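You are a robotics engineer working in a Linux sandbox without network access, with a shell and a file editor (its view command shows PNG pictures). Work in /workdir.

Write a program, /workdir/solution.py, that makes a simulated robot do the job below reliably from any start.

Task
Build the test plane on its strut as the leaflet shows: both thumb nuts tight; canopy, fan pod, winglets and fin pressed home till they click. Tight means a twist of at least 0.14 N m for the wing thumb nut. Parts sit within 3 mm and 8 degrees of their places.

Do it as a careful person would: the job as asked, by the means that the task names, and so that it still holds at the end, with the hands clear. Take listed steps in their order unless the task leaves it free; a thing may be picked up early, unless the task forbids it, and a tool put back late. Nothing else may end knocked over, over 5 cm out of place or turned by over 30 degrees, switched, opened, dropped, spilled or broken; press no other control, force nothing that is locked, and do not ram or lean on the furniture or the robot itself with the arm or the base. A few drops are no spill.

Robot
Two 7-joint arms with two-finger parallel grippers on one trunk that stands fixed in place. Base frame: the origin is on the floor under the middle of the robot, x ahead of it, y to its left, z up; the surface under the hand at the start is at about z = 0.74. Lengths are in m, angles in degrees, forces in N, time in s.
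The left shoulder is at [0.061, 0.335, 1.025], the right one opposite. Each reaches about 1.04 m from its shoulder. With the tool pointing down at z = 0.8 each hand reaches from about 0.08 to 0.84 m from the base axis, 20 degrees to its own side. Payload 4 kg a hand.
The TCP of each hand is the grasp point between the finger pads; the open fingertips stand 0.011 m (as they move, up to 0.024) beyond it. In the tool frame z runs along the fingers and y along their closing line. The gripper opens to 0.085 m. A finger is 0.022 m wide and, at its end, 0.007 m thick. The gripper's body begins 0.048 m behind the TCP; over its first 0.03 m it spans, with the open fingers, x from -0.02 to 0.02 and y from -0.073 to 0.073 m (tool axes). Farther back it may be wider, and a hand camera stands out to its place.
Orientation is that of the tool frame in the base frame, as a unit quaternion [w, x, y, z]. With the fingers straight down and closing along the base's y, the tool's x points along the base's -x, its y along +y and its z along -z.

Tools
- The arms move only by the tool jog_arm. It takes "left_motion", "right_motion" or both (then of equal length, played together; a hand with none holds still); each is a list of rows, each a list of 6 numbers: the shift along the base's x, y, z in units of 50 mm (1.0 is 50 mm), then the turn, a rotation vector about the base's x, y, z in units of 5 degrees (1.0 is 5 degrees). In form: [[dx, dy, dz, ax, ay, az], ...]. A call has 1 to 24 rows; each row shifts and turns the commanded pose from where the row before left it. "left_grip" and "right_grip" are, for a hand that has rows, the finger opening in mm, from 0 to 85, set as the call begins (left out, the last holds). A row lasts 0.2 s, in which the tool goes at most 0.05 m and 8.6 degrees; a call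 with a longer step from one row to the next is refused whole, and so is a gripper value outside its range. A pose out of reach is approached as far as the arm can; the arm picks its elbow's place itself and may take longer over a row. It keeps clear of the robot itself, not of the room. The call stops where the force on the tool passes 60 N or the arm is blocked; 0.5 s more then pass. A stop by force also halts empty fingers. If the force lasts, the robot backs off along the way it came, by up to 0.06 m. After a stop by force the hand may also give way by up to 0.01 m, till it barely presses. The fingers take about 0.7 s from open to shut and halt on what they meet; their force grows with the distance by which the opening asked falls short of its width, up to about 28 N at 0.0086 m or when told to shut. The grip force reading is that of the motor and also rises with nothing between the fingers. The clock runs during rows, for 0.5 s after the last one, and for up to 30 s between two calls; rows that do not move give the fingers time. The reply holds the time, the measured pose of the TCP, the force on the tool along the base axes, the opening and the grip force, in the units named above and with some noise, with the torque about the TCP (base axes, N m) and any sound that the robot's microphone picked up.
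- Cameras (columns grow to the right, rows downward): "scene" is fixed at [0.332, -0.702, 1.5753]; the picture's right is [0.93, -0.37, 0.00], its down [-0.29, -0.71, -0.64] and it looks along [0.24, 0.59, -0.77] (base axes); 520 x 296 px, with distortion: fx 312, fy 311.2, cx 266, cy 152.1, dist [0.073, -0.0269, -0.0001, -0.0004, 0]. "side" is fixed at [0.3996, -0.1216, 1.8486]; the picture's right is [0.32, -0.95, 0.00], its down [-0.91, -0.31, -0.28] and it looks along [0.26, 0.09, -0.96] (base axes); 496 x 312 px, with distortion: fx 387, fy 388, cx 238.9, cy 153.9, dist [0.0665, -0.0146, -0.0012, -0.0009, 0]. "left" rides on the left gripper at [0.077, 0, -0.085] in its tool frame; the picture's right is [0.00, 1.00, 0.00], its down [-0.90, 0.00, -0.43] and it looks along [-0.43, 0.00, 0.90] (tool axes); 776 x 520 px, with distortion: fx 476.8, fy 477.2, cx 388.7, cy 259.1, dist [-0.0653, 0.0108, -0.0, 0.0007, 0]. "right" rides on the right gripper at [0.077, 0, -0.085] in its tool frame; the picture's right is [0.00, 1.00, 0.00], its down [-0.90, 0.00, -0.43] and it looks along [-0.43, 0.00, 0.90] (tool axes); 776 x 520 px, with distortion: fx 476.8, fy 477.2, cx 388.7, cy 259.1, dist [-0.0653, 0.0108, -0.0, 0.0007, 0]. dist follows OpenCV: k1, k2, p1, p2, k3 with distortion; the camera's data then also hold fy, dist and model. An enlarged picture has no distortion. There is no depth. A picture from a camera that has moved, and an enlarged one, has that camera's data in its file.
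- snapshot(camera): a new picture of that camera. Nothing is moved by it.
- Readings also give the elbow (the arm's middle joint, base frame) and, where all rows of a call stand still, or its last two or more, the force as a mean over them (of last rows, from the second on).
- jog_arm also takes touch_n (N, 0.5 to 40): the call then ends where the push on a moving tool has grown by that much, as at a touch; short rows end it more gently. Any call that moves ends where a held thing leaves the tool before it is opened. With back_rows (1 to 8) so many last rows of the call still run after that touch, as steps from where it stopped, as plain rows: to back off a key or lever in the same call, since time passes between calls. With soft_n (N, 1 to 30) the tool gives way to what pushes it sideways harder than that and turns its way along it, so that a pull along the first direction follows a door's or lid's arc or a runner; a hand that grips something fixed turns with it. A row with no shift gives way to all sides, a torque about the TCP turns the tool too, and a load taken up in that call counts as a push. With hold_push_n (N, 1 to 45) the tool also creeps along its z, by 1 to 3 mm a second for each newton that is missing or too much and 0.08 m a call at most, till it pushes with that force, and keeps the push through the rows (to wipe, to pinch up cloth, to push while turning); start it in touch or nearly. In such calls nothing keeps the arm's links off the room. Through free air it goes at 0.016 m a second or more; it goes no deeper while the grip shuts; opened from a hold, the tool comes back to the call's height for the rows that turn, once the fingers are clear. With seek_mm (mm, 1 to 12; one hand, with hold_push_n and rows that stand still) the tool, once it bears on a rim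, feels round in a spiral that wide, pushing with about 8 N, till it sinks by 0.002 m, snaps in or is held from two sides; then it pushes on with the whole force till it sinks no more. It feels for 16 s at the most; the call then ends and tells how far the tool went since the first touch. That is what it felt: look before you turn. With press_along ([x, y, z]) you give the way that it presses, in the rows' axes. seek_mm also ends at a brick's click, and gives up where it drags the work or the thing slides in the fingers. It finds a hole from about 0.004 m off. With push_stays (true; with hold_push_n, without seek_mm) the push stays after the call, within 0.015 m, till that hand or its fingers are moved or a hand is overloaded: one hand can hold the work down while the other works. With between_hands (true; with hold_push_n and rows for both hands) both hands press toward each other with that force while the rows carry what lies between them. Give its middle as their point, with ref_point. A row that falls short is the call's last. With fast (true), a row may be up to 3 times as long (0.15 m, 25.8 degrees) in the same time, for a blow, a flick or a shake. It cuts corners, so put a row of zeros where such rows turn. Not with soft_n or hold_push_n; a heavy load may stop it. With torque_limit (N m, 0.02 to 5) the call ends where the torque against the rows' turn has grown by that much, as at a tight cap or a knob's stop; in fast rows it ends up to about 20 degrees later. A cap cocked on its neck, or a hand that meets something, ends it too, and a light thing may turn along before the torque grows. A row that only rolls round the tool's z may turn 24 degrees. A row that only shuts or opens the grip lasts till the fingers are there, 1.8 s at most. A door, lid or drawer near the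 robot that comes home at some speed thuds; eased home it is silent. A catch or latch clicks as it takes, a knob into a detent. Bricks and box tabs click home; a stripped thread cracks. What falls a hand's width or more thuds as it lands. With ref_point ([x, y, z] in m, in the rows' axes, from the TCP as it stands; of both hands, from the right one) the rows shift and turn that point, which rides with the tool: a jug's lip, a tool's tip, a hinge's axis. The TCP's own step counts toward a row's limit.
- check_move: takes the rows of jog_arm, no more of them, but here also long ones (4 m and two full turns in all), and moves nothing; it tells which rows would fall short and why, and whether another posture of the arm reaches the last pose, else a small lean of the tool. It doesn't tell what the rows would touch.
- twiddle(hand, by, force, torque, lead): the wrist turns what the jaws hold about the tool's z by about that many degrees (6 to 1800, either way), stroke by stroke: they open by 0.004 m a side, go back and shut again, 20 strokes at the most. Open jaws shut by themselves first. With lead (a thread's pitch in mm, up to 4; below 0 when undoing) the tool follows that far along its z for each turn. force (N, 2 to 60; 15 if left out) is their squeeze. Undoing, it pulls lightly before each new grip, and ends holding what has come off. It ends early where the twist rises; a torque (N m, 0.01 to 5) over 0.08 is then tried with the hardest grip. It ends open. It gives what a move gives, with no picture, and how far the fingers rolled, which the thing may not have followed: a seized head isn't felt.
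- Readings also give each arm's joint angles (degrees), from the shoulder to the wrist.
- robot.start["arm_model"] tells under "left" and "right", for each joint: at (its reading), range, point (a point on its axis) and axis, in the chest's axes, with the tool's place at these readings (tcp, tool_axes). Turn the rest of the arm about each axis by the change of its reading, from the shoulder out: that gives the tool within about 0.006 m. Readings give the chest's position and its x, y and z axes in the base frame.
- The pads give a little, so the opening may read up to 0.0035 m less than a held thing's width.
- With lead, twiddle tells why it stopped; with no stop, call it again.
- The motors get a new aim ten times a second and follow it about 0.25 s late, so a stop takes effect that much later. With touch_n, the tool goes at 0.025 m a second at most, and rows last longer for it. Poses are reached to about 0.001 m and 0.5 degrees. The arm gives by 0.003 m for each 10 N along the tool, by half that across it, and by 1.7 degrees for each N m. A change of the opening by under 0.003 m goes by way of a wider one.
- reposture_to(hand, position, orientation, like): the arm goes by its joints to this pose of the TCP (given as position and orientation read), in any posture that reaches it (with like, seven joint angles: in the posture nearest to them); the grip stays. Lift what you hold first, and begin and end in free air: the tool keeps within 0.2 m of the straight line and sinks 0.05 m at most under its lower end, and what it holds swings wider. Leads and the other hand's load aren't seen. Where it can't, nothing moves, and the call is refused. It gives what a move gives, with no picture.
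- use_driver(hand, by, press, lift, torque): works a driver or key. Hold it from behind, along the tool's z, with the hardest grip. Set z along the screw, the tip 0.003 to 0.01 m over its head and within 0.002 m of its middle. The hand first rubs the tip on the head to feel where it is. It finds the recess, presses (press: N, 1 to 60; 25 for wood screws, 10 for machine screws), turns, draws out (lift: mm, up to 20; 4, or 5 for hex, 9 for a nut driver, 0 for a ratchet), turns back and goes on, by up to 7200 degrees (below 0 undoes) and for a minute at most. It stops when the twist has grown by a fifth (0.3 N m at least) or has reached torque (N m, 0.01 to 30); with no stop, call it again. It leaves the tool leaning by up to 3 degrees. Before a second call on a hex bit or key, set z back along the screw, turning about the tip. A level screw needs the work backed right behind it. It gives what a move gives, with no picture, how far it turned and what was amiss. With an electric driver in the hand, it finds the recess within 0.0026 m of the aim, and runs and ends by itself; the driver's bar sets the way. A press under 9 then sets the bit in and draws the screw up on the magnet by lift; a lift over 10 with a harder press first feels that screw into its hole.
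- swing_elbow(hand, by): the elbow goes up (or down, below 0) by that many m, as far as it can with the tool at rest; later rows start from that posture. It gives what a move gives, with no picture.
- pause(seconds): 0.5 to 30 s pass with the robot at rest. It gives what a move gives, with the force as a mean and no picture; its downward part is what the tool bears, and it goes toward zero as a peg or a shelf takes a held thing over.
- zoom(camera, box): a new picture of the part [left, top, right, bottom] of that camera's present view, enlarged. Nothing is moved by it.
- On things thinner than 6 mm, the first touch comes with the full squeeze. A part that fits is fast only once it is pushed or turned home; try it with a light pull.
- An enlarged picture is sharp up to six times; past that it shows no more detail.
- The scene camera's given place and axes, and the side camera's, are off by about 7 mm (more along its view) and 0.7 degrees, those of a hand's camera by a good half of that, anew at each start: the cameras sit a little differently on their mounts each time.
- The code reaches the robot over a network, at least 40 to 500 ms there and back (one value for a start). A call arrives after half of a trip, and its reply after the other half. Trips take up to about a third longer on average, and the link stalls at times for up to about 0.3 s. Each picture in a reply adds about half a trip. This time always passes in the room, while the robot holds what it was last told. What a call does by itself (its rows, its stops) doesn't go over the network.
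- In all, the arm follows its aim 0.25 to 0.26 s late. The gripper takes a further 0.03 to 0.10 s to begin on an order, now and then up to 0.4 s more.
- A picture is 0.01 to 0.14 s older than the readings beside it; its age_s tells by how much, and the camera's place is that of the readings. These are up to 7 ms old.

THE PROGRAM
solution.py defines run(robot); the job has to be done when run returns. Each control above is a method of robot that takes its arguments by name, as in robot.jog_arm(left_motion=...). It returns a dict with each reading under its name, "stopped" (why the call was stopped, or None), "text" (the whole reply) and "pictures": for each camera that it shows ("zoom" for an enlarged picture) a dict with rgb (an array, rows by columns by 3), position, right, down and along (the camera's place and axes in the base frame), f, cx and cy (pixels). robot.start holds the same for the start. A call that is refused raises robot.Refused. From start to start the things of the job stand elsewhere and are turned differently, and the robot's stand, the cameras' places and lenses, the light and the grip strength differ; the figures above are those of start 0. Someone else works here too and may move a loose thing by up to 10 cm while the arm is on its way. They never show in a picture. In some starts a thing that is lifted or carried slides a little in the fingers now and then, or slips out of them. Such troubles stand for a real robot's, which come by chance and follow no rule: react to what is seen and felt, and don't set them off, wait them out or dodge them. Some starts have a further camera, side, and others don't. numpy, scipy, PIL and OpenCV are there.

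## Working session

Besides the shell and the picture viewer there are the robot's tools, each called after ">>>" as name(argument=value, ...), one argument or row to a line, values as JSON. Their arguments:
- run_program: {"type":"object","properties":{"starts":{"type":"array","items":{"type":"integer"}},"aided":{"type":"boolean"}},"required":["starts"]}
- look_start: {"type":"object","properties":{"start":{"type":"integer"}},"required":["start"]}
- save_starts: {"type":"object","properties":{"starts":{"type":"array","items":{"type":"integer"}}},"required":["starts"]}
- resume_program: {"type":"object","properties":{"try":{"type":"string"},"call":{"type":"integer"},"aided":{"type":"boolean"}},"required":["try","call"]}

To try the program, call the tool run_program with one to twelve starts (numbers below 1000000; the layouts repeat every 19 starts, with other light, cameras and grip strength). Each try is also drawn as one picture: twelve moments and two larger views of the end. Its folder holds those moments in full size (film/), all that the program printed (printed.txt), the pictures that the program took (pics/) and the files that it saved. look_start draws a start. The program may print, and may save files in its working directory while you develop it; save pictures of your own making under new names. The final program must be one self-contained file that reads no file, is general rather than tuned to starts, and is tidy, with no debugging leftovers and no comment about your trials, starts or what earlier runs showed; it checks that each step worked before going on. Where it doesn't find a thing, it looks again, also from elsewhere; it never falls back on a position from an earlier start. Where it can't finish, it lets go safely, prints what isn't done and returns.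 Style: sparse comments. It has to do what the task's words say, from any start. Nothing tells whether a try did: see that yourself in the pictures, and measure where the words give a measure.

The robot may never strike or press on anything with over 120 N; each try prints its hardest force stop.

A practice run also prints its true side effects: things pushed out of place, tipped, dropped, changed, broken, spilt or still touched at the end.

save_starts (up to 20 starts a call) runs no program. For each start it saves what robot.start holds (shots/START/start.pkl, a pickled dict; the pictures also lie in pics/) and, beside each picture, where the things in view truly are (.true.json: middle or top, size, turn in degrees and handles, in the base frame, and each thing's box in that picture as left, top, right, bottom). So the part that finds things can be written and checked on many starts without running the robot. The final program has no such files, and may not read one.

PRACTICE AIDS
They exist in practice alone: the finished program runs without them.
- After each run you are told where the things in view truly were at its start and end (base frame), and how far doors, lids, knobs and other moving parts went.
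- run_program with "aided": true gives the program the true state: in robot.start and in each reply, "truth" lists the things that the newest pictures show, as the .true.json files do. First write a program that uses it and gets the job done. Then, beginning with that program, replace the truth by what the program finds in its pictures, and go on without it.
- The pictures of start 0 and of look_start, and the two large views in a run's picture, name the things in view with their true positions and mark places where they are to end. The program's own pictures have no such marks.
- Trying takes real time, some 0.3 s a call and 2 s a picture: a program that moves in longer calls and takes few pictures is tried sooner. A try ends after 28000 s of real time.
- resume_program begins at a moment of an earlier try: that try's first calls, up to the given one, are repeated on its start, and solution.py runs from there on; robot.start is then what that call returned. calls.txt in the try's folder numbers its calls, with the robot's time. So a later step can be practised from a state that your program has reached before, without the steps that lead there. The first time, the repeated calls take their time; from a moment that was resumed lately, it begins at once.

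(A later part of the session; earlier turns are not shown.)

```bash
cd /workdir; L=runs/020_start3/log.txt; sed -n '265,319p;365,548p' $L | cut -c1-330 | grep -v '^-- state\|!! step'
```

```text
== MOVE tailplane left relay w36 sqFalse tilt 3/3 cost 1.1 from [532.9 374.4 743.1] [120.3 -13.5   0.5] to [ 439.5 -140.   744.9] [179.9 -13.5   0.5]
#174 t391 jog_ l motion=17 grip=50.0 -> [534.9 373.  839. ] tilt3 F [0.0, 0.2, 0.3] w50.1 J [ -8. -35.]
#175 picture v175 zoom
   fit check tailplane score 0.71 n884 moved [-0.2 -0.2  2.2] [-0.4  3.4 -0.1]
   alike 0.93 4437
#176 t399 jog_ l touch_n=4 motion=12 -> [532.6 373.8 769.9] tilt0 F [1.0, -1.0, -0.5] w50.1 J [ -8. -33.]
#177 t400 jog_ l motion=1 grip=0.0 -> [532.6 373.7 770.1] tilt0 F [-0.4, -0.3, -0.3] w0.0 J [ -8. -33.]
#178 t401 jog_ l motion=1 -> [532.6 373.7 770. ] tilt0 F [-0.1, -0.2, -0.3] w0.0 J [ -8. -33.]
#179 t402 jog_ l motion=1 grip=50.0 -> [532.6 373.6 770.1] tilt0 F [-0.8, 0.5, 0.4] w50.1 J [ -8. -33.]
#180 t404 jog_ l motion=7 -> [532.6 375.8 840.2] tilt0 F [0.7, -0.2, -0.1] w50.1 J [-11. -32.]
!! TROUBLE the fingers missed the tailplane
#181 t408 jog_ l motion=13 grip=85.0 -> [535.7 373.3 932.7] tilt15 F [-0.3, -0.2, 0.2] w85.0 J [-18.  -3.]
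#182 picture v182 wide
#183 t412 jog_ l motion=18 grip=85.0 -> [531.5 424.5 928.3] tilt0 F [0.2, 0.2, 0.2] w85.0 J [  3. -77.]
#184 picture v184 wide
  recognise tailplane 2 (False,) {} [533.4 374.2 742.2] [120.4   0.3  -0.1] 3.0s
== MOVE tailplane left mount roll0 w40 sqTrue tilt 15/15 cost 0.9 from [533.4 374.2 742.2] [120.4   0.3  -0.1] to [ 624.8 -189.8  820.1] [90.  0. -0.]
#185 t420 jog_ l motion=17 grip=54.0 -> [512.3 362.8 834.9] tilt15 F [1.1, -0.2, -0.4] w54.1 J [ -2. -52.]
#186 picture v186 zoom
   fit check tailplane score 0.80 n844 moved [-0.4  0.4 -0.9] [ 0.1  0.3 -0.1]
   alike 0.94 4663
#187 t427 jog_ l touch_n=4 motion=12 -> [526.9 371.2 765.7] tilt15 F [0.4, -0.4, 0.0] w54.1 J [  3. -54.]
#188 t429 jog_ l motion=7 -> [512.  362.5 832.4] tilt15 F [-0.2, -0.2, 0.2] w54.1 J [ -2. -51.]
!! TROUBLE the fingers missed the tailplane
#189 t432 jog_ l motion=12 grip=85.0 -> [534.8 374.1 934.7] tilt15 F [-0.1, 0.1, -0.3] w85.3 J [-19.  -2.]
#190 picture v190 wide
#191 t436 jog_ l motion=18 grip=85.0 -> [531.  425.1 926.8] tilt0 F [-0.1, -0.3, 0.7] w85.3 J [  2. -77.]
#192 picture v192 wide
  recognise tailplane 2 (False,) {} [533.5 374.1 741.9] [120.2   0.2   0.2] 2.7s
== MOVE tailplane left mount roll0 w40 sqTrue tilt 15/15 cost 0.9 from [533.5 374.1 741.9] [120.2   0.2   0.2] to [ 624.8 -189.8  820.1] [90.  0. -0.]
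#193 t443 jog_ l motion=17 grip=54.0 -> [514.3 364.1 836.3] tilt15 F [0.0, -0.5, 0.0] w53.9 J [ -3. -50.]
#194 picture v194 zoom
   fit check tailplane score 0.81 n844 moved [-0.3  0.3 -0.7] [-0.2  0.5  0.1]
   alike 0.94 4646
#195 t449 jog_ l touch_n=4 motion=12 -> [527.7 372.7 765.8] tilt15 F [0.5, -1.5, 0.2] w53.9 J [  2. -52.]
#196 t450 jog_ l motion=1 grip=0.0 -> [527.6 372.8 766. ] tilt15 F [0.5, -0.2, -0.3] w39.9 J [  3. -52.]
#197 t451 jog_ l motion=1 -> [527.6 372.8 766. ] tilt15 F [-0.1, -0.1, -0.6] w39.9 J [  3. -52.]
#198 t457 jog_ l motion=24 -> [ 614.6 -183.3  896.3] tilt15 F [-1.4, 1.4, -0.9] w39.9 J [-15. -51.]
#199 t458 jog_ l motion=3 -> [ 620.8 -189.9  870.7] tilt15 F [-0.4, 0.4, 0.2] w39.9 J [-14. -51.]
#200 picture v200 zoom
   fit in_hand tailplane score 0.96 n199 moved [ 0.4  0.8 -1.6] [ 2.8 -0.  -0.1]
   fit aligned joined score 0.49 n353 moved [0.6 0.  0. ] [0. 0. 0.]
#201 t460 jog_ l motion=4 -> [ 619.3 -189.4  858.5] tilt18 F [0.8, 0.2, 0.6] w39.9 J [-15. -55.]
#202 t462 jog_ l touch_n=5 motion=7 -> [ 618.5 -189.9  847. ] tilt18 F [-0.1, 1.1, 3.3] w39.9 J [-15. -56.]
#203 t463 jog_ l motion=1 grip=48.0 -> [ 618.4 -190.2  845. ] tilt18 F [0.8, 0.1, -0.8] w47.9 J [-15. -56.]
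#204 t464 jog_ l motion=7 -> [ 602.1 -190.5  913.3] tilt15 F [-0.6, 0.6, 0.1] w47.9 J [-16. -52.]
#205 picture v205 zoom
   fit aligned joined score 0.56 n359 moved [ 0.1 -0.3 -0. ] [0. 0. 0.]
   fit verify tailplane score 0.97 n246 moved [0.2 0.3 0.6] [-0.2  0.3 -0.2]
== SITS tailplane [0.2 0.3 0.6] [-0.2  0.3 -0.2] 
== MOVE thumb nut left mount roll0 w20 sqTrue tilt 0/0 cost 0.0 from [421.2 178.9 740. ] [ 0. -0.  0.] to [586.9  -5.2 834.2] [90.  0. -0.]
#236 t539 jog_ l motion=24 grip=34.0 -> [420.4 176.5 969.6] tilt0 F [0.4, -0.3, -0.1] w33.9 J [-49.  48.]
#237 t541 jog_ l motion=7 grip=34.0 -> [417.4 179.5 837.7] tilt0 F [-1.1, -1.2, -0.3] w33.9 J [-39.  37.]
#238 t543 jog_ l motion=7 -> [420.3 177.4 969. ] tilt0 F [0.8, 0.2, 0.0] w33.9 J [-47.  49.]
#239 t546 repo l  -> [420.6 178.8 970.3] tilt0 F [0.2, 0.3, 0.4] w33.9 J [-2. 67.]
#240 t548 jog_ l motion=7 -> [421.5 178.6 838.8] tilt0 F [-0.6, 0.2, 0.8] w33.9 J [-2. 66.]
#241 picture v241 zoom
   fit check thumb nut score 0.93 n56 moved [-0.2  0.2 -0. ] [ 0. -0.  0.]
   alike 0.88 373
#242 t553 jog_ l touch_n=4 motion=12 -> [419.2 178.9 768.2] tilt0 F [0.4, 0.5, 0.4] w33.9 J [-2. 65.]
#243 t554 jog_ l motion=1 grip=0.0 -> [419.2 179.  768.2] tilt0 F [-0.3, -0.1, -0.1] w20.1 J [-2. 65.]
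#244 t555 jog_ l motion=1 -> [419.2 179.  768.2] tilt0 F [-0.1, 0.0, -0.1] w20.1 J [-2. 65.]
#245 t559 jog_ l motion=24 -> [565.9  11.2 968.5] tilt0 F [-0.2, -1.0, -1.6] w0.0 J [ 15. -16.] heard: thud stopped in row 20 (left hand): the held thing left the tool; the commanded pose is now the measured one
!! TROUBLE a part slipped out of the fingers
#246 t561 jog_ l motion=8 grip=85.0 -> [567.8  11.9 934.2] tilt15 F [0.5, -0.3, 0.6] w85.4 J [ 21. -30.]
#247 t563 jog_ l motion=4 -> [568.8  13.  969.9] tilt15 F [-1.1, 0.1, -0.5] w85.4 J [ 21. -30.]
#248 t564 repo l  -> [567.7  11.6 970.2] tilt15 F [0.4, -0.5, 0.4] w85.4 J [  0. -41.]
#249 t566 jog_ l motion=4 -> [568.   11.  932.2] tilt15 F [0.3, -0.6, -0.3] w85.4 J [  1. -42.]
#250 picture v250 wide
#251 t570 jog_ l motion=18 grip=85.0 -> [564.6  63.  927.9] tilt0 F [0.0, -0.6, -0.1] w85.4 J [  18. -109.]
#252 picture v252 wide
  recognise thumb nut 2 (False,) {} [509.3  79.2 740. ] [0. 0. 0.] 1.4s
== MOVE thumb nut left mount roll0 w20 sqTrue tilt 0/0 cost 0.0 from [509.3  79.2 740. ] [0. 0. 0.] to [586.9  -5.2 834.2] [90.  0. -0.]
#253 t578 jog_ l motion=24 grip=34.0 -> [507.5  78.3 969.8] tilt0 F [0.3, 0.6, 0.5] w34.4 J [-25.  50.]
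#254 t580 jog_ l motion=7 grip=34.0 -> [509.4  80.7 836.4] tilt0 F [-0.3, -0.2, -0.4] w33.6 J [-22.  46.]
#255 t582 jog_ l motion=7 -> [510.   77.  968.5] tilt0 F [0.2, 1.0, 0.2] w33.6 J [-24.  50.]
#256 t584 repo l  -> [508.6  79.2 970.2] tilt0 F [-0.5, -0.2, -0.5] w34.6 J [-2. 60.]
#257 t586 jog_ l motion=7 -> [507.3  78.1 837.5] tilt0 F [-0.2, 0.5, -0.5] w34.6 J [-2. 59.]
#258 picture v258 zoom
   fit check thumb nut score 0.96 n56 moved [ 0.1 -0.1 -0. ] [0. 0. 0.]
   alike 0.88 372
#259 t593 jog_ l touch_n=4 motion=12 -> [509.2  79.7 769. ] tilt0 F [-0.7, 0.0, 0.2] w34.6 J [-1. 60.]
#260 t594 jog_ l motion=1 grip=0.0 -> [509.2  79.7 768.8] tilt0 F [0.1, -1.2, -0.9] w18.4 J [-1. 60.]
#261 t595 jog_ l motion=1 -> [509.3  79.7 768.9] tilt0 F [-0.2, -0.3, 0.1] w18.4 J [-1. 60.]
#262 t600 jog_ l motion=24 -> [583.3  -5.8 889. ] tilt0 F [0.1, -0.1, 0.1] w18.4 J [ 17. -24.]
#263 picture v263 zoom
   fit in_hand thumb nut score 0.82 n36 moved [ 0.1 -0.  -0.1] [0.6 0.  0. ]
   fit aligned joined score 0.75 n700 moved [ 0.2 -0.4 -0. ] [-0. -0.  0.]
#264 t602 jog_ l motion=4 -> [584.9  -5.3 873.3] tilt1 F [-0.4, 0.1, -0.2] w18.4 J [ 17. -24.]
#265 t603 jog_ l touch_n=5 motion=6 -> [585.6  -5.7 868.3] tilt0 F [-1.2, 0.3, 1.2] w18.4 J [ 18. -24.] stopped in row 5 (left hand): TOUCH; 
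#266 t604 jog_ l motion=3 -> [585.4  -5.6 873.1] tilt1 F [1.0, 0.6, -0.9] w18.4 J [ 18. -24.]
#267 t606 jog_ l motion=3 -> [585.4  -5.6 873.1] tilt1 F [-0.1, 0.7, -0.1] w18.4 J [ 18. -24.]
#268 t607 jog_ l touch_n=5 motion=6 -> [585.6  -5.5 868. ] tilt0 F [-0.3, -0.2, 1.0] w18.4 J [ 18. -24.] stopped in row 5 (left hand): TOUCH; 
#269 t608 jog_ l motion=4 -> [586.5  -6.2 886.7] tilt1 F [1.0, -0.4, -0.2] w18.4 J [ 18. -24.]
#270 picture v270 zoom
   fit in_hand thumb nut score 0.93 n36 moved [0.  0.2 0.5] [0.8 0.  0. ]
   fit aligned joined score 0.74 n692 moved [ 0.2 -0.1  0. ] [ 0. -0.  0.]
#271 t610 jog_ l motion=4 -> [585.4  -5.2 874.3] tilt1 F [-0.2, 1.1, -0.1] w18.4 J [ 18. -24.]
#272 t612 jog_ l touch_n=5 motion=6 -> [585.2  -6.2 868.5] tilt1 F [0.6, -0.4, 0.6] w18.4 J [ 18. -24.] stopped in row 5 (left hand): TOUCH; 
#273 t613 jog_ l motion=3 -> [585.5  -4.8 874.5] tilt2 F [0.6, -0.6, -0.3] w18.4 J [ 18. -24.]
#274 t614 jog_ l motion=3 -> [585.5  -5.  874.4] tilt2 F [0.2, 0.1, 0.3] w18.4 J [ 18. -24.]
#275 t615 jog_ l touch_n=5 motion=6 -> [586.1  -5.5 868.8] tilt2 F [-0.3, 0.0, 0.2] w18.4 J [ 18. -24.] stopped in row 5 (left hand): TOUCH; 
#276 t620 jog_ l hold_push_n=8 press_along=[-0.0, -0.0, -1.0] seek_mm=3 motion=6 -> [583.6  -5.7 862.7] tilt2 F [-0.2, -0.3, 0.2] w18.4 J [ 18. -24.] the left tool went since the first touch: [-0.0026, -0.0002, -0.0059] stopped in row 6 (left hand): it sank and bears again, or is held from two sides; the commanded pose is now th
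#277 t621 jog_ l motion=1 grip=28.0 -> [583.6  -5.7 862.6] tilt2 F [0.2, -0.2, -0.1] w27.6 J [ 18. -24.]
#278 t623 jog_ l motion=7 -> [584.3  -6.9 932.3] tilt0 F [-0.6, -0.1, -0.3] w27.6 J [ 17. -26.]
#279 picture v279 zoom
   fit aligned joined score 0.78 n625 moved [ 0.3 -0.4 -0. ] [ 0. -0.  0.]
   fit verify thumb nut score 0.92 n56 moved [-0.3  0.4  0.2] [ 0.2  0.  -0. ]
== SITS thumb nut [-0.3  0.4  5.1] [0.  0.  0.2] 
== MOVE thumb nut right mount roll0 w20 sqTrue tilt 0/0 cost 0.0 from [ 627.6 -380.5  740. ] [-0.  0. -0.] to [662.9  -5.3 834.2] [90.  0. -0.]
#280 t627 jog_ l motion=15 -> [ 295.2  331.7 1053.7] tilt0 F [-0.8, -0.4, 0.2] w27.6 J [26. -8.]
#281 t629 repo l  -> [ 298.8  330.  1054.8] tilt0 F [0.4, -0.9, -0.3] w27.6 J [ 2. -0.]
#282 t630 jog_ l motion=3 -> [ 298.8  330.  1055. ] tilt0 F [-0.7, 0.1, 0.6] w27.6 J [ 2. -0.]
#283 t634 jog_ r motion=18 grip=34.0 -> [ 626.  -381.7  842.2] tilt0 F [-0.6, 0.1, 0.0] w34.6 J [ 23. -71.]
!! TROUBLE the right hand was stopped on its way
== MOVE thumb nut right mount roll0 w20 sqTrue tilt 0/0 cost 0.0 from [ 627.6 -380.5  740. ] [-0.  0. -0.] to [662.9  -5.3 834.2] [90.  0. -0.]
#284 t638 jog_ r motion=12 grip=34.0 -> [ 629.2 -378.5  836.3] tilt0 F [0.8, -0.9, 0.0] w34.6 J [ 23. -71.]
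#285 t640 jog_ r motion=7 -> [ 631.4 -380.1  966.3] tilt0 F [-0.2, -0.5, 0.0] w34.6 J [ 25. -74.]
#286 t641 repo r  -> [ 628.5 -380.8  970. ] tilt0 F [0.3, 0.6, 0.5] w34.6 J [  0. -85.]
#287 t643 jog_ r motion=7 -> [ 626.8 -382.5  838.8] tilt0 F [0.5, 0.1, -0.4] w34.6 J [  1. -84.]
#288 picture v288 zoom
   fit check thumb nut score 0.95 n56 moved [ 0.1  0.5 -0. ] [-0. -0. -0.]
   alike 0.9 368
#289 t648 jog_ r touch_n=4 motion=12 -> [ 629.7 -379.2  767.1] tilt0 F [-0.9, 0.1, -0.7] w34.6 J [  0. -85.]
#290 t649 jog_ r motion=1 grip=0.0 -> [ 629.6 -379.2  767.2] tilt0 F [-0.6, -0.4, -0.1] w18.3 J [  0. -85.]
#291 t650 jog_ r motion=1 -> [ 629.6 -379.2  767.2] tilt0 F [-0.1, -0.7, -1.1] w18.3 J [  0. -85.]
#292 t655 jog_ r motion=24 -> [662.5  -5.5 889.8] tilt0 F [-0.7, -0.5, -0.3] w18.3 J [-15. -33.]
#293 picture v293 zoom
   fit in_hand thumb nut score 0.81 n36 moved [ 0.1 -0.7 -0.5] [0.6 0.  0. ]
   fit aligned joined score 0.80 n660 moved [0.1 0.4 0. ] [-0.  0.  0.]
#294 t657 jog_ r motion=4 -> [661.2  -6.1 873.6] tilt1 F [-0.2, 0.0, -0.5] w18.3 J [-17. -34.]
#295 t658 jog_ r touch_n=5 motion=6 -> [661.1  -4.9 867. ] tilt1 F [-1.1, -0.6, 1.1] w18.3 J [-17. -34.] stopped in row 5 (right hand): TOUCH; 
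#296 t660 jog_ r motion=3 -> [661.   -5.  872.8] tilt1 F [0.5, 0.6, 0.2] w18.3 J [-17. -34.]
#297 t661 jog_ r motion=3 -> [661.1  -5.1 872.7] tilt1 F [-0.8, 0.5, 0.1] w18.3 J [-17. -34.]
#298 t663 jog_ r touch_n=5 motion=6 -> [660.8  -5.8 861.6] tilt1 F [0.0, -3.3, 0.7] w18.3 J [-17. -34.]
#299 t664 jog_ r motion=1 grip=28.0 -> [661.1  -4.2 861.6] tilt1 F [0.4, -0.9, -1.0] w27.5 J [-17. -34.]
#300 t666 jog_ r motion=7 -> [662.   -4.  931.6] tilt0 F [0.5, -0.4, -0.1] w27.5 J [-16. -32.]
#301 picture v301 zoom
   fit aligned joined score 0.80 n628 moved [0.1 0.5 0. ] [-0.  0. -0.]
   fit verify thumb nut score 0.92 n56 moved [-0.1  0.   0.1] [0.2 0.  0. ]
== SITS thumb nut [-0.1  0.   5. ] [0.  0.  0.2] 
== TIGHTEN
#302 t670 jog_ r motion=15 -> [ 303.2 -327.8 1055.2] tilt0 F [-0.3, 0.4, 0.6] w27.5 J [-12.   2.]
#303 t674 jog_ l motion=16 grip=29.0 -> [661.8  -3.7 904.1] tilt0 F [0.1, -0.3, -0.2] w28.7 J [-8. -2.]
#304 t676 jog_ l touch_n=4 motion=8 -> [662.2  -4.1 862.5] tilt0 F [0.4, -0.6, 0.5] w28.7 J [-8. -3.]
#305 t733 twid l by=720 lead=0.8 torque=0.2 -> [663.1  -5.8 861.3] tilt0 F [-0.8, -0.4, 0.0] w30.7 J [-3. -1.] fingers rolled: 720.0 strokes: 6
#306 t734 jog_ l motion=3 -> [661.7  -6.3 861.4] tilt0 F [0.3, 0.2, -0.9] w30.7 J [-3. -1.]
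#307 t791 twid l by=720 lead=0.8 torque=0.2 -> [663.   -6.  859.7] tilt1 F [-0.6, -1.7, -0.6] w28.9 J [-1. -0.] fingers rolled: 720.0 strokes: 6
#308 t792 jog_ l motion=3 -> [661.6  -5.1 860.8] tilt0 F [-0.2, 0.5, -0.2] w28.9 J [-1. -0.]
#309 t850 twid l by=720 lead=0.8 torque=0.2 -> [662.8  -5.5 859. ] tilt1 F [-0.7, -0.1, 0.5] w28.9 J [-1.  0.] fingers rolled: 720.0 strokes: 6
#310 t851 jog_ l motion=3 -> [661.9  -5.2 859. ] tilt0 F [-0.7, -0.2, -0.8] w28.9 J [-1. -0.]
#311 t865 twid l by=720 lead=0.8 torque=0.2 -> [662.7  -5.6 859.4] tilt0 F [-0.2, 0.8, 0.2] w28.9 J [-2.  8.] fingers rolled: 55.0 strokes: 2 stopped: the twist at the wrist rose to the torque asked for
#312 t867 jog_ l motion=5 -> [663.4  -6.  918. ] tilt0 F [-0.8, -0.3, 0.3] w28.9 J [-2.  8.]
#313 picture v313 zoom
   fit aligned joined score 0.74 n532 moved [ 0.3 -0.   0. ] [-0.  0. -0.]
   fit verify thumb nut score 0.88 n56 moved [-0.   0.2 -0.2] [-0.2 -0.   0. ]
== SITS thumb nut [-0.   0.2 -0.2] [ 0.  -0.  -0.2] 
== TIGHTEN
#314 t869 jog_ l motion=9 grip=29.0 -> [587.3  -5.6 902. ] tilt0 F [0.3, 0.2, -0.1] w28.9 J [-2. -1.]
#315 t872 jog_ l touch_n=4 motion=7 -> [587.   -4.5 863. ] tilt0 F [0.3, -0.3, 0.8] w28.9 J [-2. -1.]
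#316 t920 twid l by=720 lead=0.8 torque=0.2 -> [586.8  -5.4 862. ] tilt0 F [0.0, 0.4, 0.3] w29.4 J [-42. 161.] fingers rolled: 720.0 strokes: 5
#317 t922 jog_ l motion=24 -> [586.5  -5.8 861.8] tilt0 F [-0.2, -0.4, -0.8] w29.4 J [-104.  175.] left hand out of reach, approached as far as the arm can: row 5 (row 5: joint 7 at its end (1 is at the shoulder); short by 0.001 m and 8.0 degrees)
#318 t937 twid l by=720 lead=0.8 torque=0.2 -> [583.4  15.6 853.6] tilt1 F [-0.8, 1.0, -0.5] w0.0 J [-81.  -4.] fingers rolled: 0.0 strokes: 0 stopped: the grip shut on nothing
#319 t939 jog_ l motion=6 -> [581.1  14.4 853.8] tilt3 F [-15.8, 25.1, 4.3] w0.0 J [-77. -32.]
#320 t941 twid l by=720 lead=0.8 torque=0.2 -> [577.   12.8 855.6] tilt1 F [0.3, 1.5, -1.1] w0.0 J [-78. -34.] fingers rolled: 0.0 strokes: 0 stopped: the jaws are shut, and hold nothing
#321 t942 jog_ l motion=3 -> [578.1  11.4 855.8] tilt3 F [-17.2, 23.0, 5.1] w0.0 J [-77. -32.]
#322 t944 twid l by=720 lead=0.8 torque=0.2 -> [575.4  12.6 856.7] tilt1 F [0.3, 1.2, -0.1] w0.0 J [-77. -34.] fingers rolled: 0.0 strokes: 0 stopped: the jaws are shut, and hold nothing
#323 t946 jog_ l motion=3 -> [578.2  11.4 856.7] tilt3 F [-19.4, 21.0, 6.2] w0.0 J [-76. -32.]
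#324 t948 twid l by=720 lead=0.8 torque=0.2 -> [575.8  12.3 857.1] tilt1 F [0.1, 2.0, -1.8] w0.0 J [-76. -33.] fingers rolled: 0.0 strokes: 0 stopped: the jaws are shut, and hold nothing
#325 t949 jog_ l motion=3 -> [578.3  11.4 857.1] tilt3 F [-18.6, 21.9, 2.7] w0.0 J [-75. -31.]
#326 t951 twid l by=720 lead=0.8 torque=0.2 -> [577.2  12.8 856.9] tilt1 F [-0.4, 1.3, -1.6] w0.0 J [-75. -32.] fingers rolled: 0.0 strokes: 0 stopped: the jaws are shut, and hold nothing
#327 t952 jog_ l motion=3 -> [580.   12.4 856.5] tilt3 F [-18.2, 23.1, 4.8] w0.0 J [-74. -31.]
#328 t954 twid l by=720 lead=0.8 torque=0.2 -> [577.4  13.5 856.8] tilt1 F [0.0, 0.3, -0.5] w0.0 J [-74. -32.] fingers rolled: 0.0 strokes: 0 stopped: the jaws are shut, and hold nothing
#329 t955 jog_ l motion=3 -> [580.4  12.7 856.2] tilt3 F [-16.5, 24.0, 3.2] w0.0 J [-73. -30.]
#330 t958 twid l by=720 lead=0.8 torque=0.2 -> [578.   13.6 856.5] tilt1 F [-1.5, 3.2, -0.8] w0.0 J [-73. -31.] fingers rolled: 0.0 strokes: 0 stopped: the jaws are shut, and hold nothing
#331 t959 jog_ l motion=3 -> [580.2  12.6 856.1] tilt3 F [-18.2, 23.7, 4.7] w0.0 J [-72. -30.]
#332 t960 jog_ l motion=5 -> [590.2  -8.5 927.9] tilt1 F [1.4, -0.6, 16.2] w0.0 J [-74. -28.]
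#333 picture v333 zoom
   fit aligned joined score 0.67 n310 moved [ 0.1  0.9 -0. ] [-0.  0. -0.]
   fit verify thumb nut score 0.91 n56 moved [0.3 1.1 0.6] [ 0.1 -0.1 -0. ]
== SITS thumb nut [0.3 1.1 0.6] [-0.  -0.1  0.1] 
== MOVE winglet right mount roll0 w4 sqTrue tilt 0/0 cost 0.0 from [ 672.9 -284.2  751.9] [89.9  0.   0. ] to [484.1  -9.6 825.2] [89.8 -0.1  0. ]
#334 t965 jog_ l motion=15 -> [ 351.9  258.3 1024.1] tilt0 F [0.0, -0.4, -0.3] w0.0 J [-104.  -53.] the left upper arm leant on something, up to 41 N stops so far: 1 stopped in row 13 (left hand): the arm was blocked (upper arm on something outside); the commanded pose is now the measured one
!! TROUBLE the left hand was stopped on its way
== MOVE winglet right mount roll0 w4 sqTrue tilt 0/0 cost 0.0 from [ 672.9 -284.2  751.9] [89.9  0.   0. ] to [484.1  -9.6 825.2] [89.8 -0.1  0. ]
#335 t966 jog_ l motion=5 -> [ 343.   268.6 1027.9] tilt0 F [0.7, -0.5, -0.4] w0.0 J [-106.  -52.] the left upper arm leant on something, up to 31 N stops so far: 2 stopped in row 2 (left hand): the arm was blocked (upper arm on something outside); the commanded pose is now the measured one
!! TROUBLE the left hand was stopped on its way
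== MOVE winglet right mount roll0 w4 sqTrue tilt 0/0 cost 0.0 from [ 672.9 -284.2  751.9] [89.9  0.   0. ] to [484.1  -9.6 825.2] [89.8 -0.1  0. ]
#336 t968 jog_ l motion=4 -> [ 334.6  271.6 1033.9] tilt1 F [-0.8, 0.1, -0.4] w0.0 J [-107.  -49.] the left upper arm leant on something, up to 55 N hardest press of base, trunk or arm so far: 52 N stops so far: 3 stopped in row 2 (left hand): the arm was blocked (upper arm on something outside); the commanded pose is now the me
!! TROUBLE the left hand was stopped on its way
== MOVE winglet right mount roll0 w4 sqTrue tilt 0/0 cost 0.0 from [ 672.9 -284.2  751.9] [89.9  0.   0. ] to [484.1  -9.6 825.2] [89.8 -0.1  0. ]
#337 t970 jog_ l motion=4 -> [ 324.2  285.6 1039.6] tilt1 F [-1.1, 0.1, -0.5] w0.0 J [-110.  -46.] the left upper arm leant on something, up to 45 N hardest press of base, trunk or arm so far: 52 N stops so far: 4 stopped in row 2 (left hand): the arm was blocked (upper arm on something outside); the commanded pose is now the me
!! TROUBLE the left hand was stopped on its way
== MOVE winglet right mount roll0 w4 sqTrue tilt 0/0 cost 0.0 from [ 672.9 -284.2  751.9] [89.9  0.   0. ] to [484.1  -9.6 825.2] [89.8 -0.1  0. ]
#338 t971 jog_ l motion=4 -> [ 314.7  299.8 1044.5] tilt1 F [-0.5, -0.4, 0.2] w0.0 J [-113.  -46.] the left upper arm leant on something, up to 27 N hardest press of base, trunk or arm so far: 52 N stops so far: 5 stopped in row 3 (left hand): the arm was blocked (upper arm on something outside); the commanded pose is now the me
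!! TROUBLE the left hand was stopped on its way
== MOVE winglet right mount roll0 w4 sqTrue tilt 0/0 cost 0.0 from [ 672.9 -284.2  751.9] [89.9  0.   0. ] to [484.1  -9.6 825.2] [89.8 -0.1  0. ]
#339 t972 jog_ l motion=3 -> [ 312.   301.8 1047.1] tilt2 F [0.2, 0.5, -0.6] w0.0 J [-115.  -46.] the left upper arm leant on something, up to 40 N hardest press of base, trunk or arm so far: 52 N stops so far: 6 stopped in row 2 (left hand): the arm was blocked; the commanded pose is now the measured one
!! TROUBLE the left hand was stopped on its way
== MOVE winglet right mount roll0 w4 sqTrue tilt 0/0 cost 0.0 from [ 672.9 -284.2  751.9] [89.9  0.   0. ] to [484.1  -9.6 825.2] [89.8 -0.1  0. ]
#340 t974 jog_ l motion=3 -> [ 309.4  304.8 1049.3] tilt2 F [0.9, -0.1, 1.4] w0.0 J [-116.  -43.] the left upper arm leant on something, up to 63 N hardest press of base, trunk or arm so far: 62 N stops so far: 7 stopped in row 2 (left hand): the arm was blocked (upper arm on something outside); the commanded pose is now the mea
!! TROUBLE the left hand was stopped on its way
== MOVE winglet right mount roll0 w4 sqTrue tilt 0/0 cost 0.0 from [ 672.9 -284.2  751.9] [89.9  0.   0. ] to [484.1  -9.6 825.2] [89.8 -0.1  0. ]
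#341 t976 jog_ l motion=3 -> [ 303.2  318.7 1053.1] tilt2 F [-0.4, 0.6, 0.5] w0.0 J [-118.  -40.] the left upper arm leant on something, up to 28 N hardest press of base, trunk or arm so far: 62 N stops so far: 8 stopped in row 2 (left hand): the arm was blocked (upper arm on something outside); the commanded pose is now the mea
!! TROUBLE the left hand was stopped on its way
== MOVE winglet right mount roll0 w4 sqTrue tilt 0/0 cost 0.0 from [ 672.9 -284.2  751.9] [89.9  0.   0. ] to [484.1  -9.6 825.2] [89.8 -0.1  0. ]
#342 t981 jog_ r motion=17 grip=18.0 -> [ 674.5 -287.1  861.4] tilt0 F [0.8, -0.2, -0.7] w17.5 J [-21.  76.] hardest press of base, trunk or arm so far: 62 N stops so far: 8
#343 t982 jog_ r motion=6 -> [ 677.1 -287.8  971. ] tilt0 F [0.4, -0.5, 1.1] w17.5 J [-22.  78.] hardest press of base, trunk or arm so far: 62 N stops so far: 8
#344 t984 repo r  -> [ 673.6 -288.9  970.1] tilt0 F [-0.3, 0.0, -0.7] w17.5 J [-0. 86.] hardest press of base, trunk or arm so far: 62 N stops so far: 8
```

```bash
cd /workdir; ls runs/020_start3 | grep -v '^v[0-9]\|^state'; sed -n '283,290p' runs/020_start3/calls.txt | cut -c1-400; sed -n '59,130p' runs/020_start3/log.txt | cut -c1-170
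```

```text
calls.txt
film
film.png
fits.pk
log.txt
pics
printed.txt
solution.py
283 634.4 s jog_arm
284 637.6 s jog_arm
285 639.5 s jog_arm
286 641.4 s reposture_to
287 643.4 s jog_arm
288 643.5 s zoom
289 648.0 s jog_arm
290 649.2 s jog_arm
== MOVE nose weight right mount roll0 w22 sqTrue tilt 5/5 cost 0.7 from [ 554.7 -209.8  740. ] [174.2   0.    0. ] to [625.  118.3 814.9] [90.  0. -0.]
#45 t112 jog_ l motion=16 -> [ 299.2  328.3 1053.5] tilt0 F [0.2, 0.0, 0.2] w85.0 J [14. -4.]
#46 t115 jog_ r motion=14 grip=36.0 -> [ 561.  -210.2  844.6] tilt5 F [-0.3, 0.2, 0.3] w36.5 J [ -2. -19.]
#47 picture v047 zoom
   fit check nose weight score 0.91 n104 moved [ 0.5 -0.6  0. ] [ 0.  -0.   0.7]
   alike 0.92 575
#48 t121 jog_ r touch_n=4 motion=12 -> [ 556.2 -209.1  779.1] tilt5 F [-0.4, -0.1, -0.3] w36.5 J [ -2. -18.]
#49 t122 jog_ r motion=1 grip=0.0 -> [ 556.3 -209.1  779.5] tilt5 F [-1.0, 0.2, 0.2] w21.9 J [ -2. -18.]
#50 t123 jog_ r motion=1 -> [ 556.3 -209.1  779.5] tilt5 F [-0.1, 0.1, 1.5] w21.9 J [ -2. -18.]
#51 t128 jog_ r motion=24 -> [627.  118.  883.5] tilt5 F [0.2, 0.0, -0.3] w21.9 J [  14. -124.]
#52 picture v052 zoom
   fit in_hand nose weight score 0.65 n62 moved [2.  0.  0.8] [-0.  -1.8  0. ]
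   fit aligned joined score 0.94 n161 moved [-0.9  0.   0. ] [ 0. -0.  0.]
#53 t130 jog_ r motion=4 -> [627.4 115.6 868.1] tilt3 F [-0.4, -0.5, -1.3] w21.9 J [  15. -124.]
#54 t132 jog_ r touch_n=5 motion=7 -> [625.3 116.2 852.8] tilt3 F [-2.3, 1.5, -0.7] w21.9 J [  15. -124.]
#55 t133 jog_ r motion=1 grip=30.0 -> [626.1 115.6 852.6] tilt3 F [0.0, 0.7, -0.5] w29.7 J [  15. -124.]
#56 t135 jog_ r motion=7 -> [626.8 110.4 921.8] tilt5 F [0.5, 1.1, 0.9] w29.7 J [  14. -125.]
#57 picture v057 zoom
   fit aligned joined score 0.93 n163 moved [-0.8  0.2  0. ] [-0. -0.  0.]
   fit verify nose weight score 0.49 n60 moved [ 0.2 -0.1  0.1] [-0.   0.1  0.2]
== SITS nose weight [ 0.2 -0.1  0.1] [ 0.2  0.1 -0. ] 
-- state 57
== MOVE battery left mount roll0 w23 sqTrue tilt 0/0 cost 0.3 from [523.1 -56.1 740.3] [6.5 0.  0. ] to [625.   84.  810.4] [90.  0. -0.]
#58 t139 jog_ r motion=16 -> [ 302.5 -329.5 1056.3] tilt0 F [-0.8, 0.6, 0.4] w29.7 J [21. -5.]
#59 t140 jog_ r motion=3 -> [ 302.8 -329.4 1056.3] tilt0 F [0.7, -0.6, -0.1] w29.7 J [21. -5.]
#60 t142 repo r  -> [ 300.8 -329.8 1054.9] tilt0 F [0.5, 0.5, -0.5] w29.7 J [ 2. -0.]
#61 t143 jog_ r motion=3 -> [ 301.6 -330.2 1054.9] tilt0 F [0.3, -0.7, -1.0] w29.7 J [ 2. -0.]
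#62 t147 jog_ l motion=17 grip=37.0 -> [521.6 -58.2 853.2] tilt0 F [-0.5, -0.8, -0.4] w36.6 J [  0. -46.]
#63 picture v063 zoom
   fit check battery score 0.91 n143 moved [ 0.7 -0.   0. ] [ 0.  -0.   0.5]
   alike 0.95 1490
#64 t153 jog_ l touch_n=4 motion=12 -> [524.  -57.4 781.9] tilt0 F [-0.2, 0.0, 0.0] w36.6 J [  1. -46.]
#65 t154 jog_ l motion=1 grip=0.0 -> [523.9 -57.3 782. ] tilt0 F [-1.0, 0.4, -0.3] w23.2 J [  1. -46.]
#66 t155 jog_ l motion=1 -> [523.9 -57.4 782. ] tilt0 F [0.2, -0.7, -0.8] w23.2 J [  1. -46.]
#67 t160 jog_ l motion=23 -> [625.5  84.1 886.7] tilt0 F [0.7, -0.4, -0.5] w22.9 J [  18. -104.]
#68 picture v068 zoom
   fit in_hand battery score 0.86 n126 moved [ 0.2  0.4 -0.5] [-0.   1.3  0.1]
   fit aligned joined score 0.61 n200 moved [0.3 0.  0. ] [-0. -0.  0.]
#69 t162 jog_ l motion=4 -> [625.4  83.4 870.3] tilt1 F [0.4, 0.3, 0.1] w22.9 J [  19. -105.]
#70 t164 jog_ l touch_n=5 motion=8 -> [624.7  82.  851.8] tilt1 F [1.3, -2.9, 0.3] w22.9 J [  18. -105.]
#71 t165 jog_ l motion=1 grip=31.0 -> [624.3  82.6 852.3] tilt2 F [-0.5, -1.6, 0.8] w30.6 J [  19. -106.]
#72 t167 jog_ l motion=7 -> [623.9  81.2 923.2] tilt0 F [-0.2, -0.1, -0.2] w30.6 J [  19. -106.]
#73 picture v073 zoom
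   fit aligned joined score 0.67 n292 moved [0.2 0.1 0. ] [-0.  0.  0.]
   fit verify battery score 0.90 n105 moved [-0.4  0.1  0.8] [-0.   0.2 -0.2]
== SITS battery [-0.4  0.1  0.8] [-0.2  0.2 -0. ] 
-- state 73
== MOVE receiver right mount roll0 w24 sqTrue tilt 0/0 cost 0.4 from [ 457.  -477.4  740. ] [32.8  0.  -0. ] to [624.9  49.7 810.4] [90.  0. -0.]
#74 t171 jog_ l motion=15 -> [ 300.8  329.9 1054.8] tilt0 F [-0.4, 0.5, -0.4] w30.6 J [13. -3.]
#75 t174 jog_ r motion=12 grip=38.0 -> [ 454.5 -475.7  852.5] tilt0 F [-0.4, -0.1, -0.7] w37.7 J [ 7. 58.]
#76 picture v076 zoom
   fit check receiver score 0.96 n111 moved [ 0.4 -0.2 -0. ] [-0.   0.   1.5]
   alike 0.92 701
#77 t179 jog_ r touch_n=4 motion=12 -> [ 457.9 -478.5  782.1] tilt0 F [0.5, -0.3, 0.1] w37.7 J [ 5. 60.]
#78 t180 jog_ r motion=1 grip=0.0 -> [ 458.  -478.6  782.3] tilt0 F [0.4, 0.0, 0.8] w23.8 J [ 5. 60.]
#79 t181 jog_ r motion=1 -> [ 458.  -478.5  782.3] tilt0 F [0.3, -0.6, 0.3] w23.8 J [ 5. 60.]
#80 t186 jog_ r motion=24 -> [626.8  47.1 884.8] tilt0 F [0.0, 0.2, -0.1] w23.8 J [-10.  54.]
#81 t187 jog_ r motion=1 -> [626.7  47.1 884.7] tilt0 F [0.6, 0.5, -0.2] w23.8 J [-10.  54.]
#82 picture v082 zoom
   fit in_hand receiver score 0.66 n91 moved [-0.2 -0.1 -0.4] [0. 1. 0.]
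   fit aligned joined score 0.84 n229 moved [-0.5  0.1  0. ] [-0. -0.  0.]
#83 t189 jog_ r motion=4 -> [627.1  48.6 871.5] tilt1 F [-0.1, 0.6, -0.7] w23.8 J [-10.  54.]
#84 t190 jog_ r touch_n=5 motion=9 -> [625.1  48.2 867.5] tilt1 F [-0.7, -1.2, -0.5] w23.8 J [-10.  53.] stopped in row 4 (right hand): TOUCH; 
#85 t191 jog_ r motion=3 -> [626.7  48.4 872.9] tilt1 F [-0.2, -1.0, -0.6] w23.8 J [-10.  53.]
#86 t192 jog_ r motion=3 -> [625.9  47.8 871.5] tilt1 F [0.6, -0.1, 0.5] w23.8 J [-10.  53.]
#87 t195 jog_ r touch_n=5 motion=9 -> [625.1  47.7 854.3] tilt1 F [-0.7, 0.3, -0.6] w23.8 J [-10.  53.]
#88 t196 jog_ r motion=1 grip=32.0 -> [626.   48.1 854.5] tilt1 F [-0.3, 0.4, 0.9] w32.0 J [-10.  53.]
#89 t198 jog_ r motion=7 -> [626.6  48.8 924.6] tilt0 F [0.4, -0.1, 0.1] w32.0 J [-10.  54.]
#90 picture v090 zoom
   fit aligned joined score 0.85 n315 moved [-0.6  0.1  0. ] [ 0. -0. -0.]
   fit verify receiver score 0.95 n66 moved [-0.1  0.2  0.2] [ 0.1 -0.2  0.1]
== SITS receiver [-0.1  0.2  0.2] [ 0.1 -0.2  0.1] 
```

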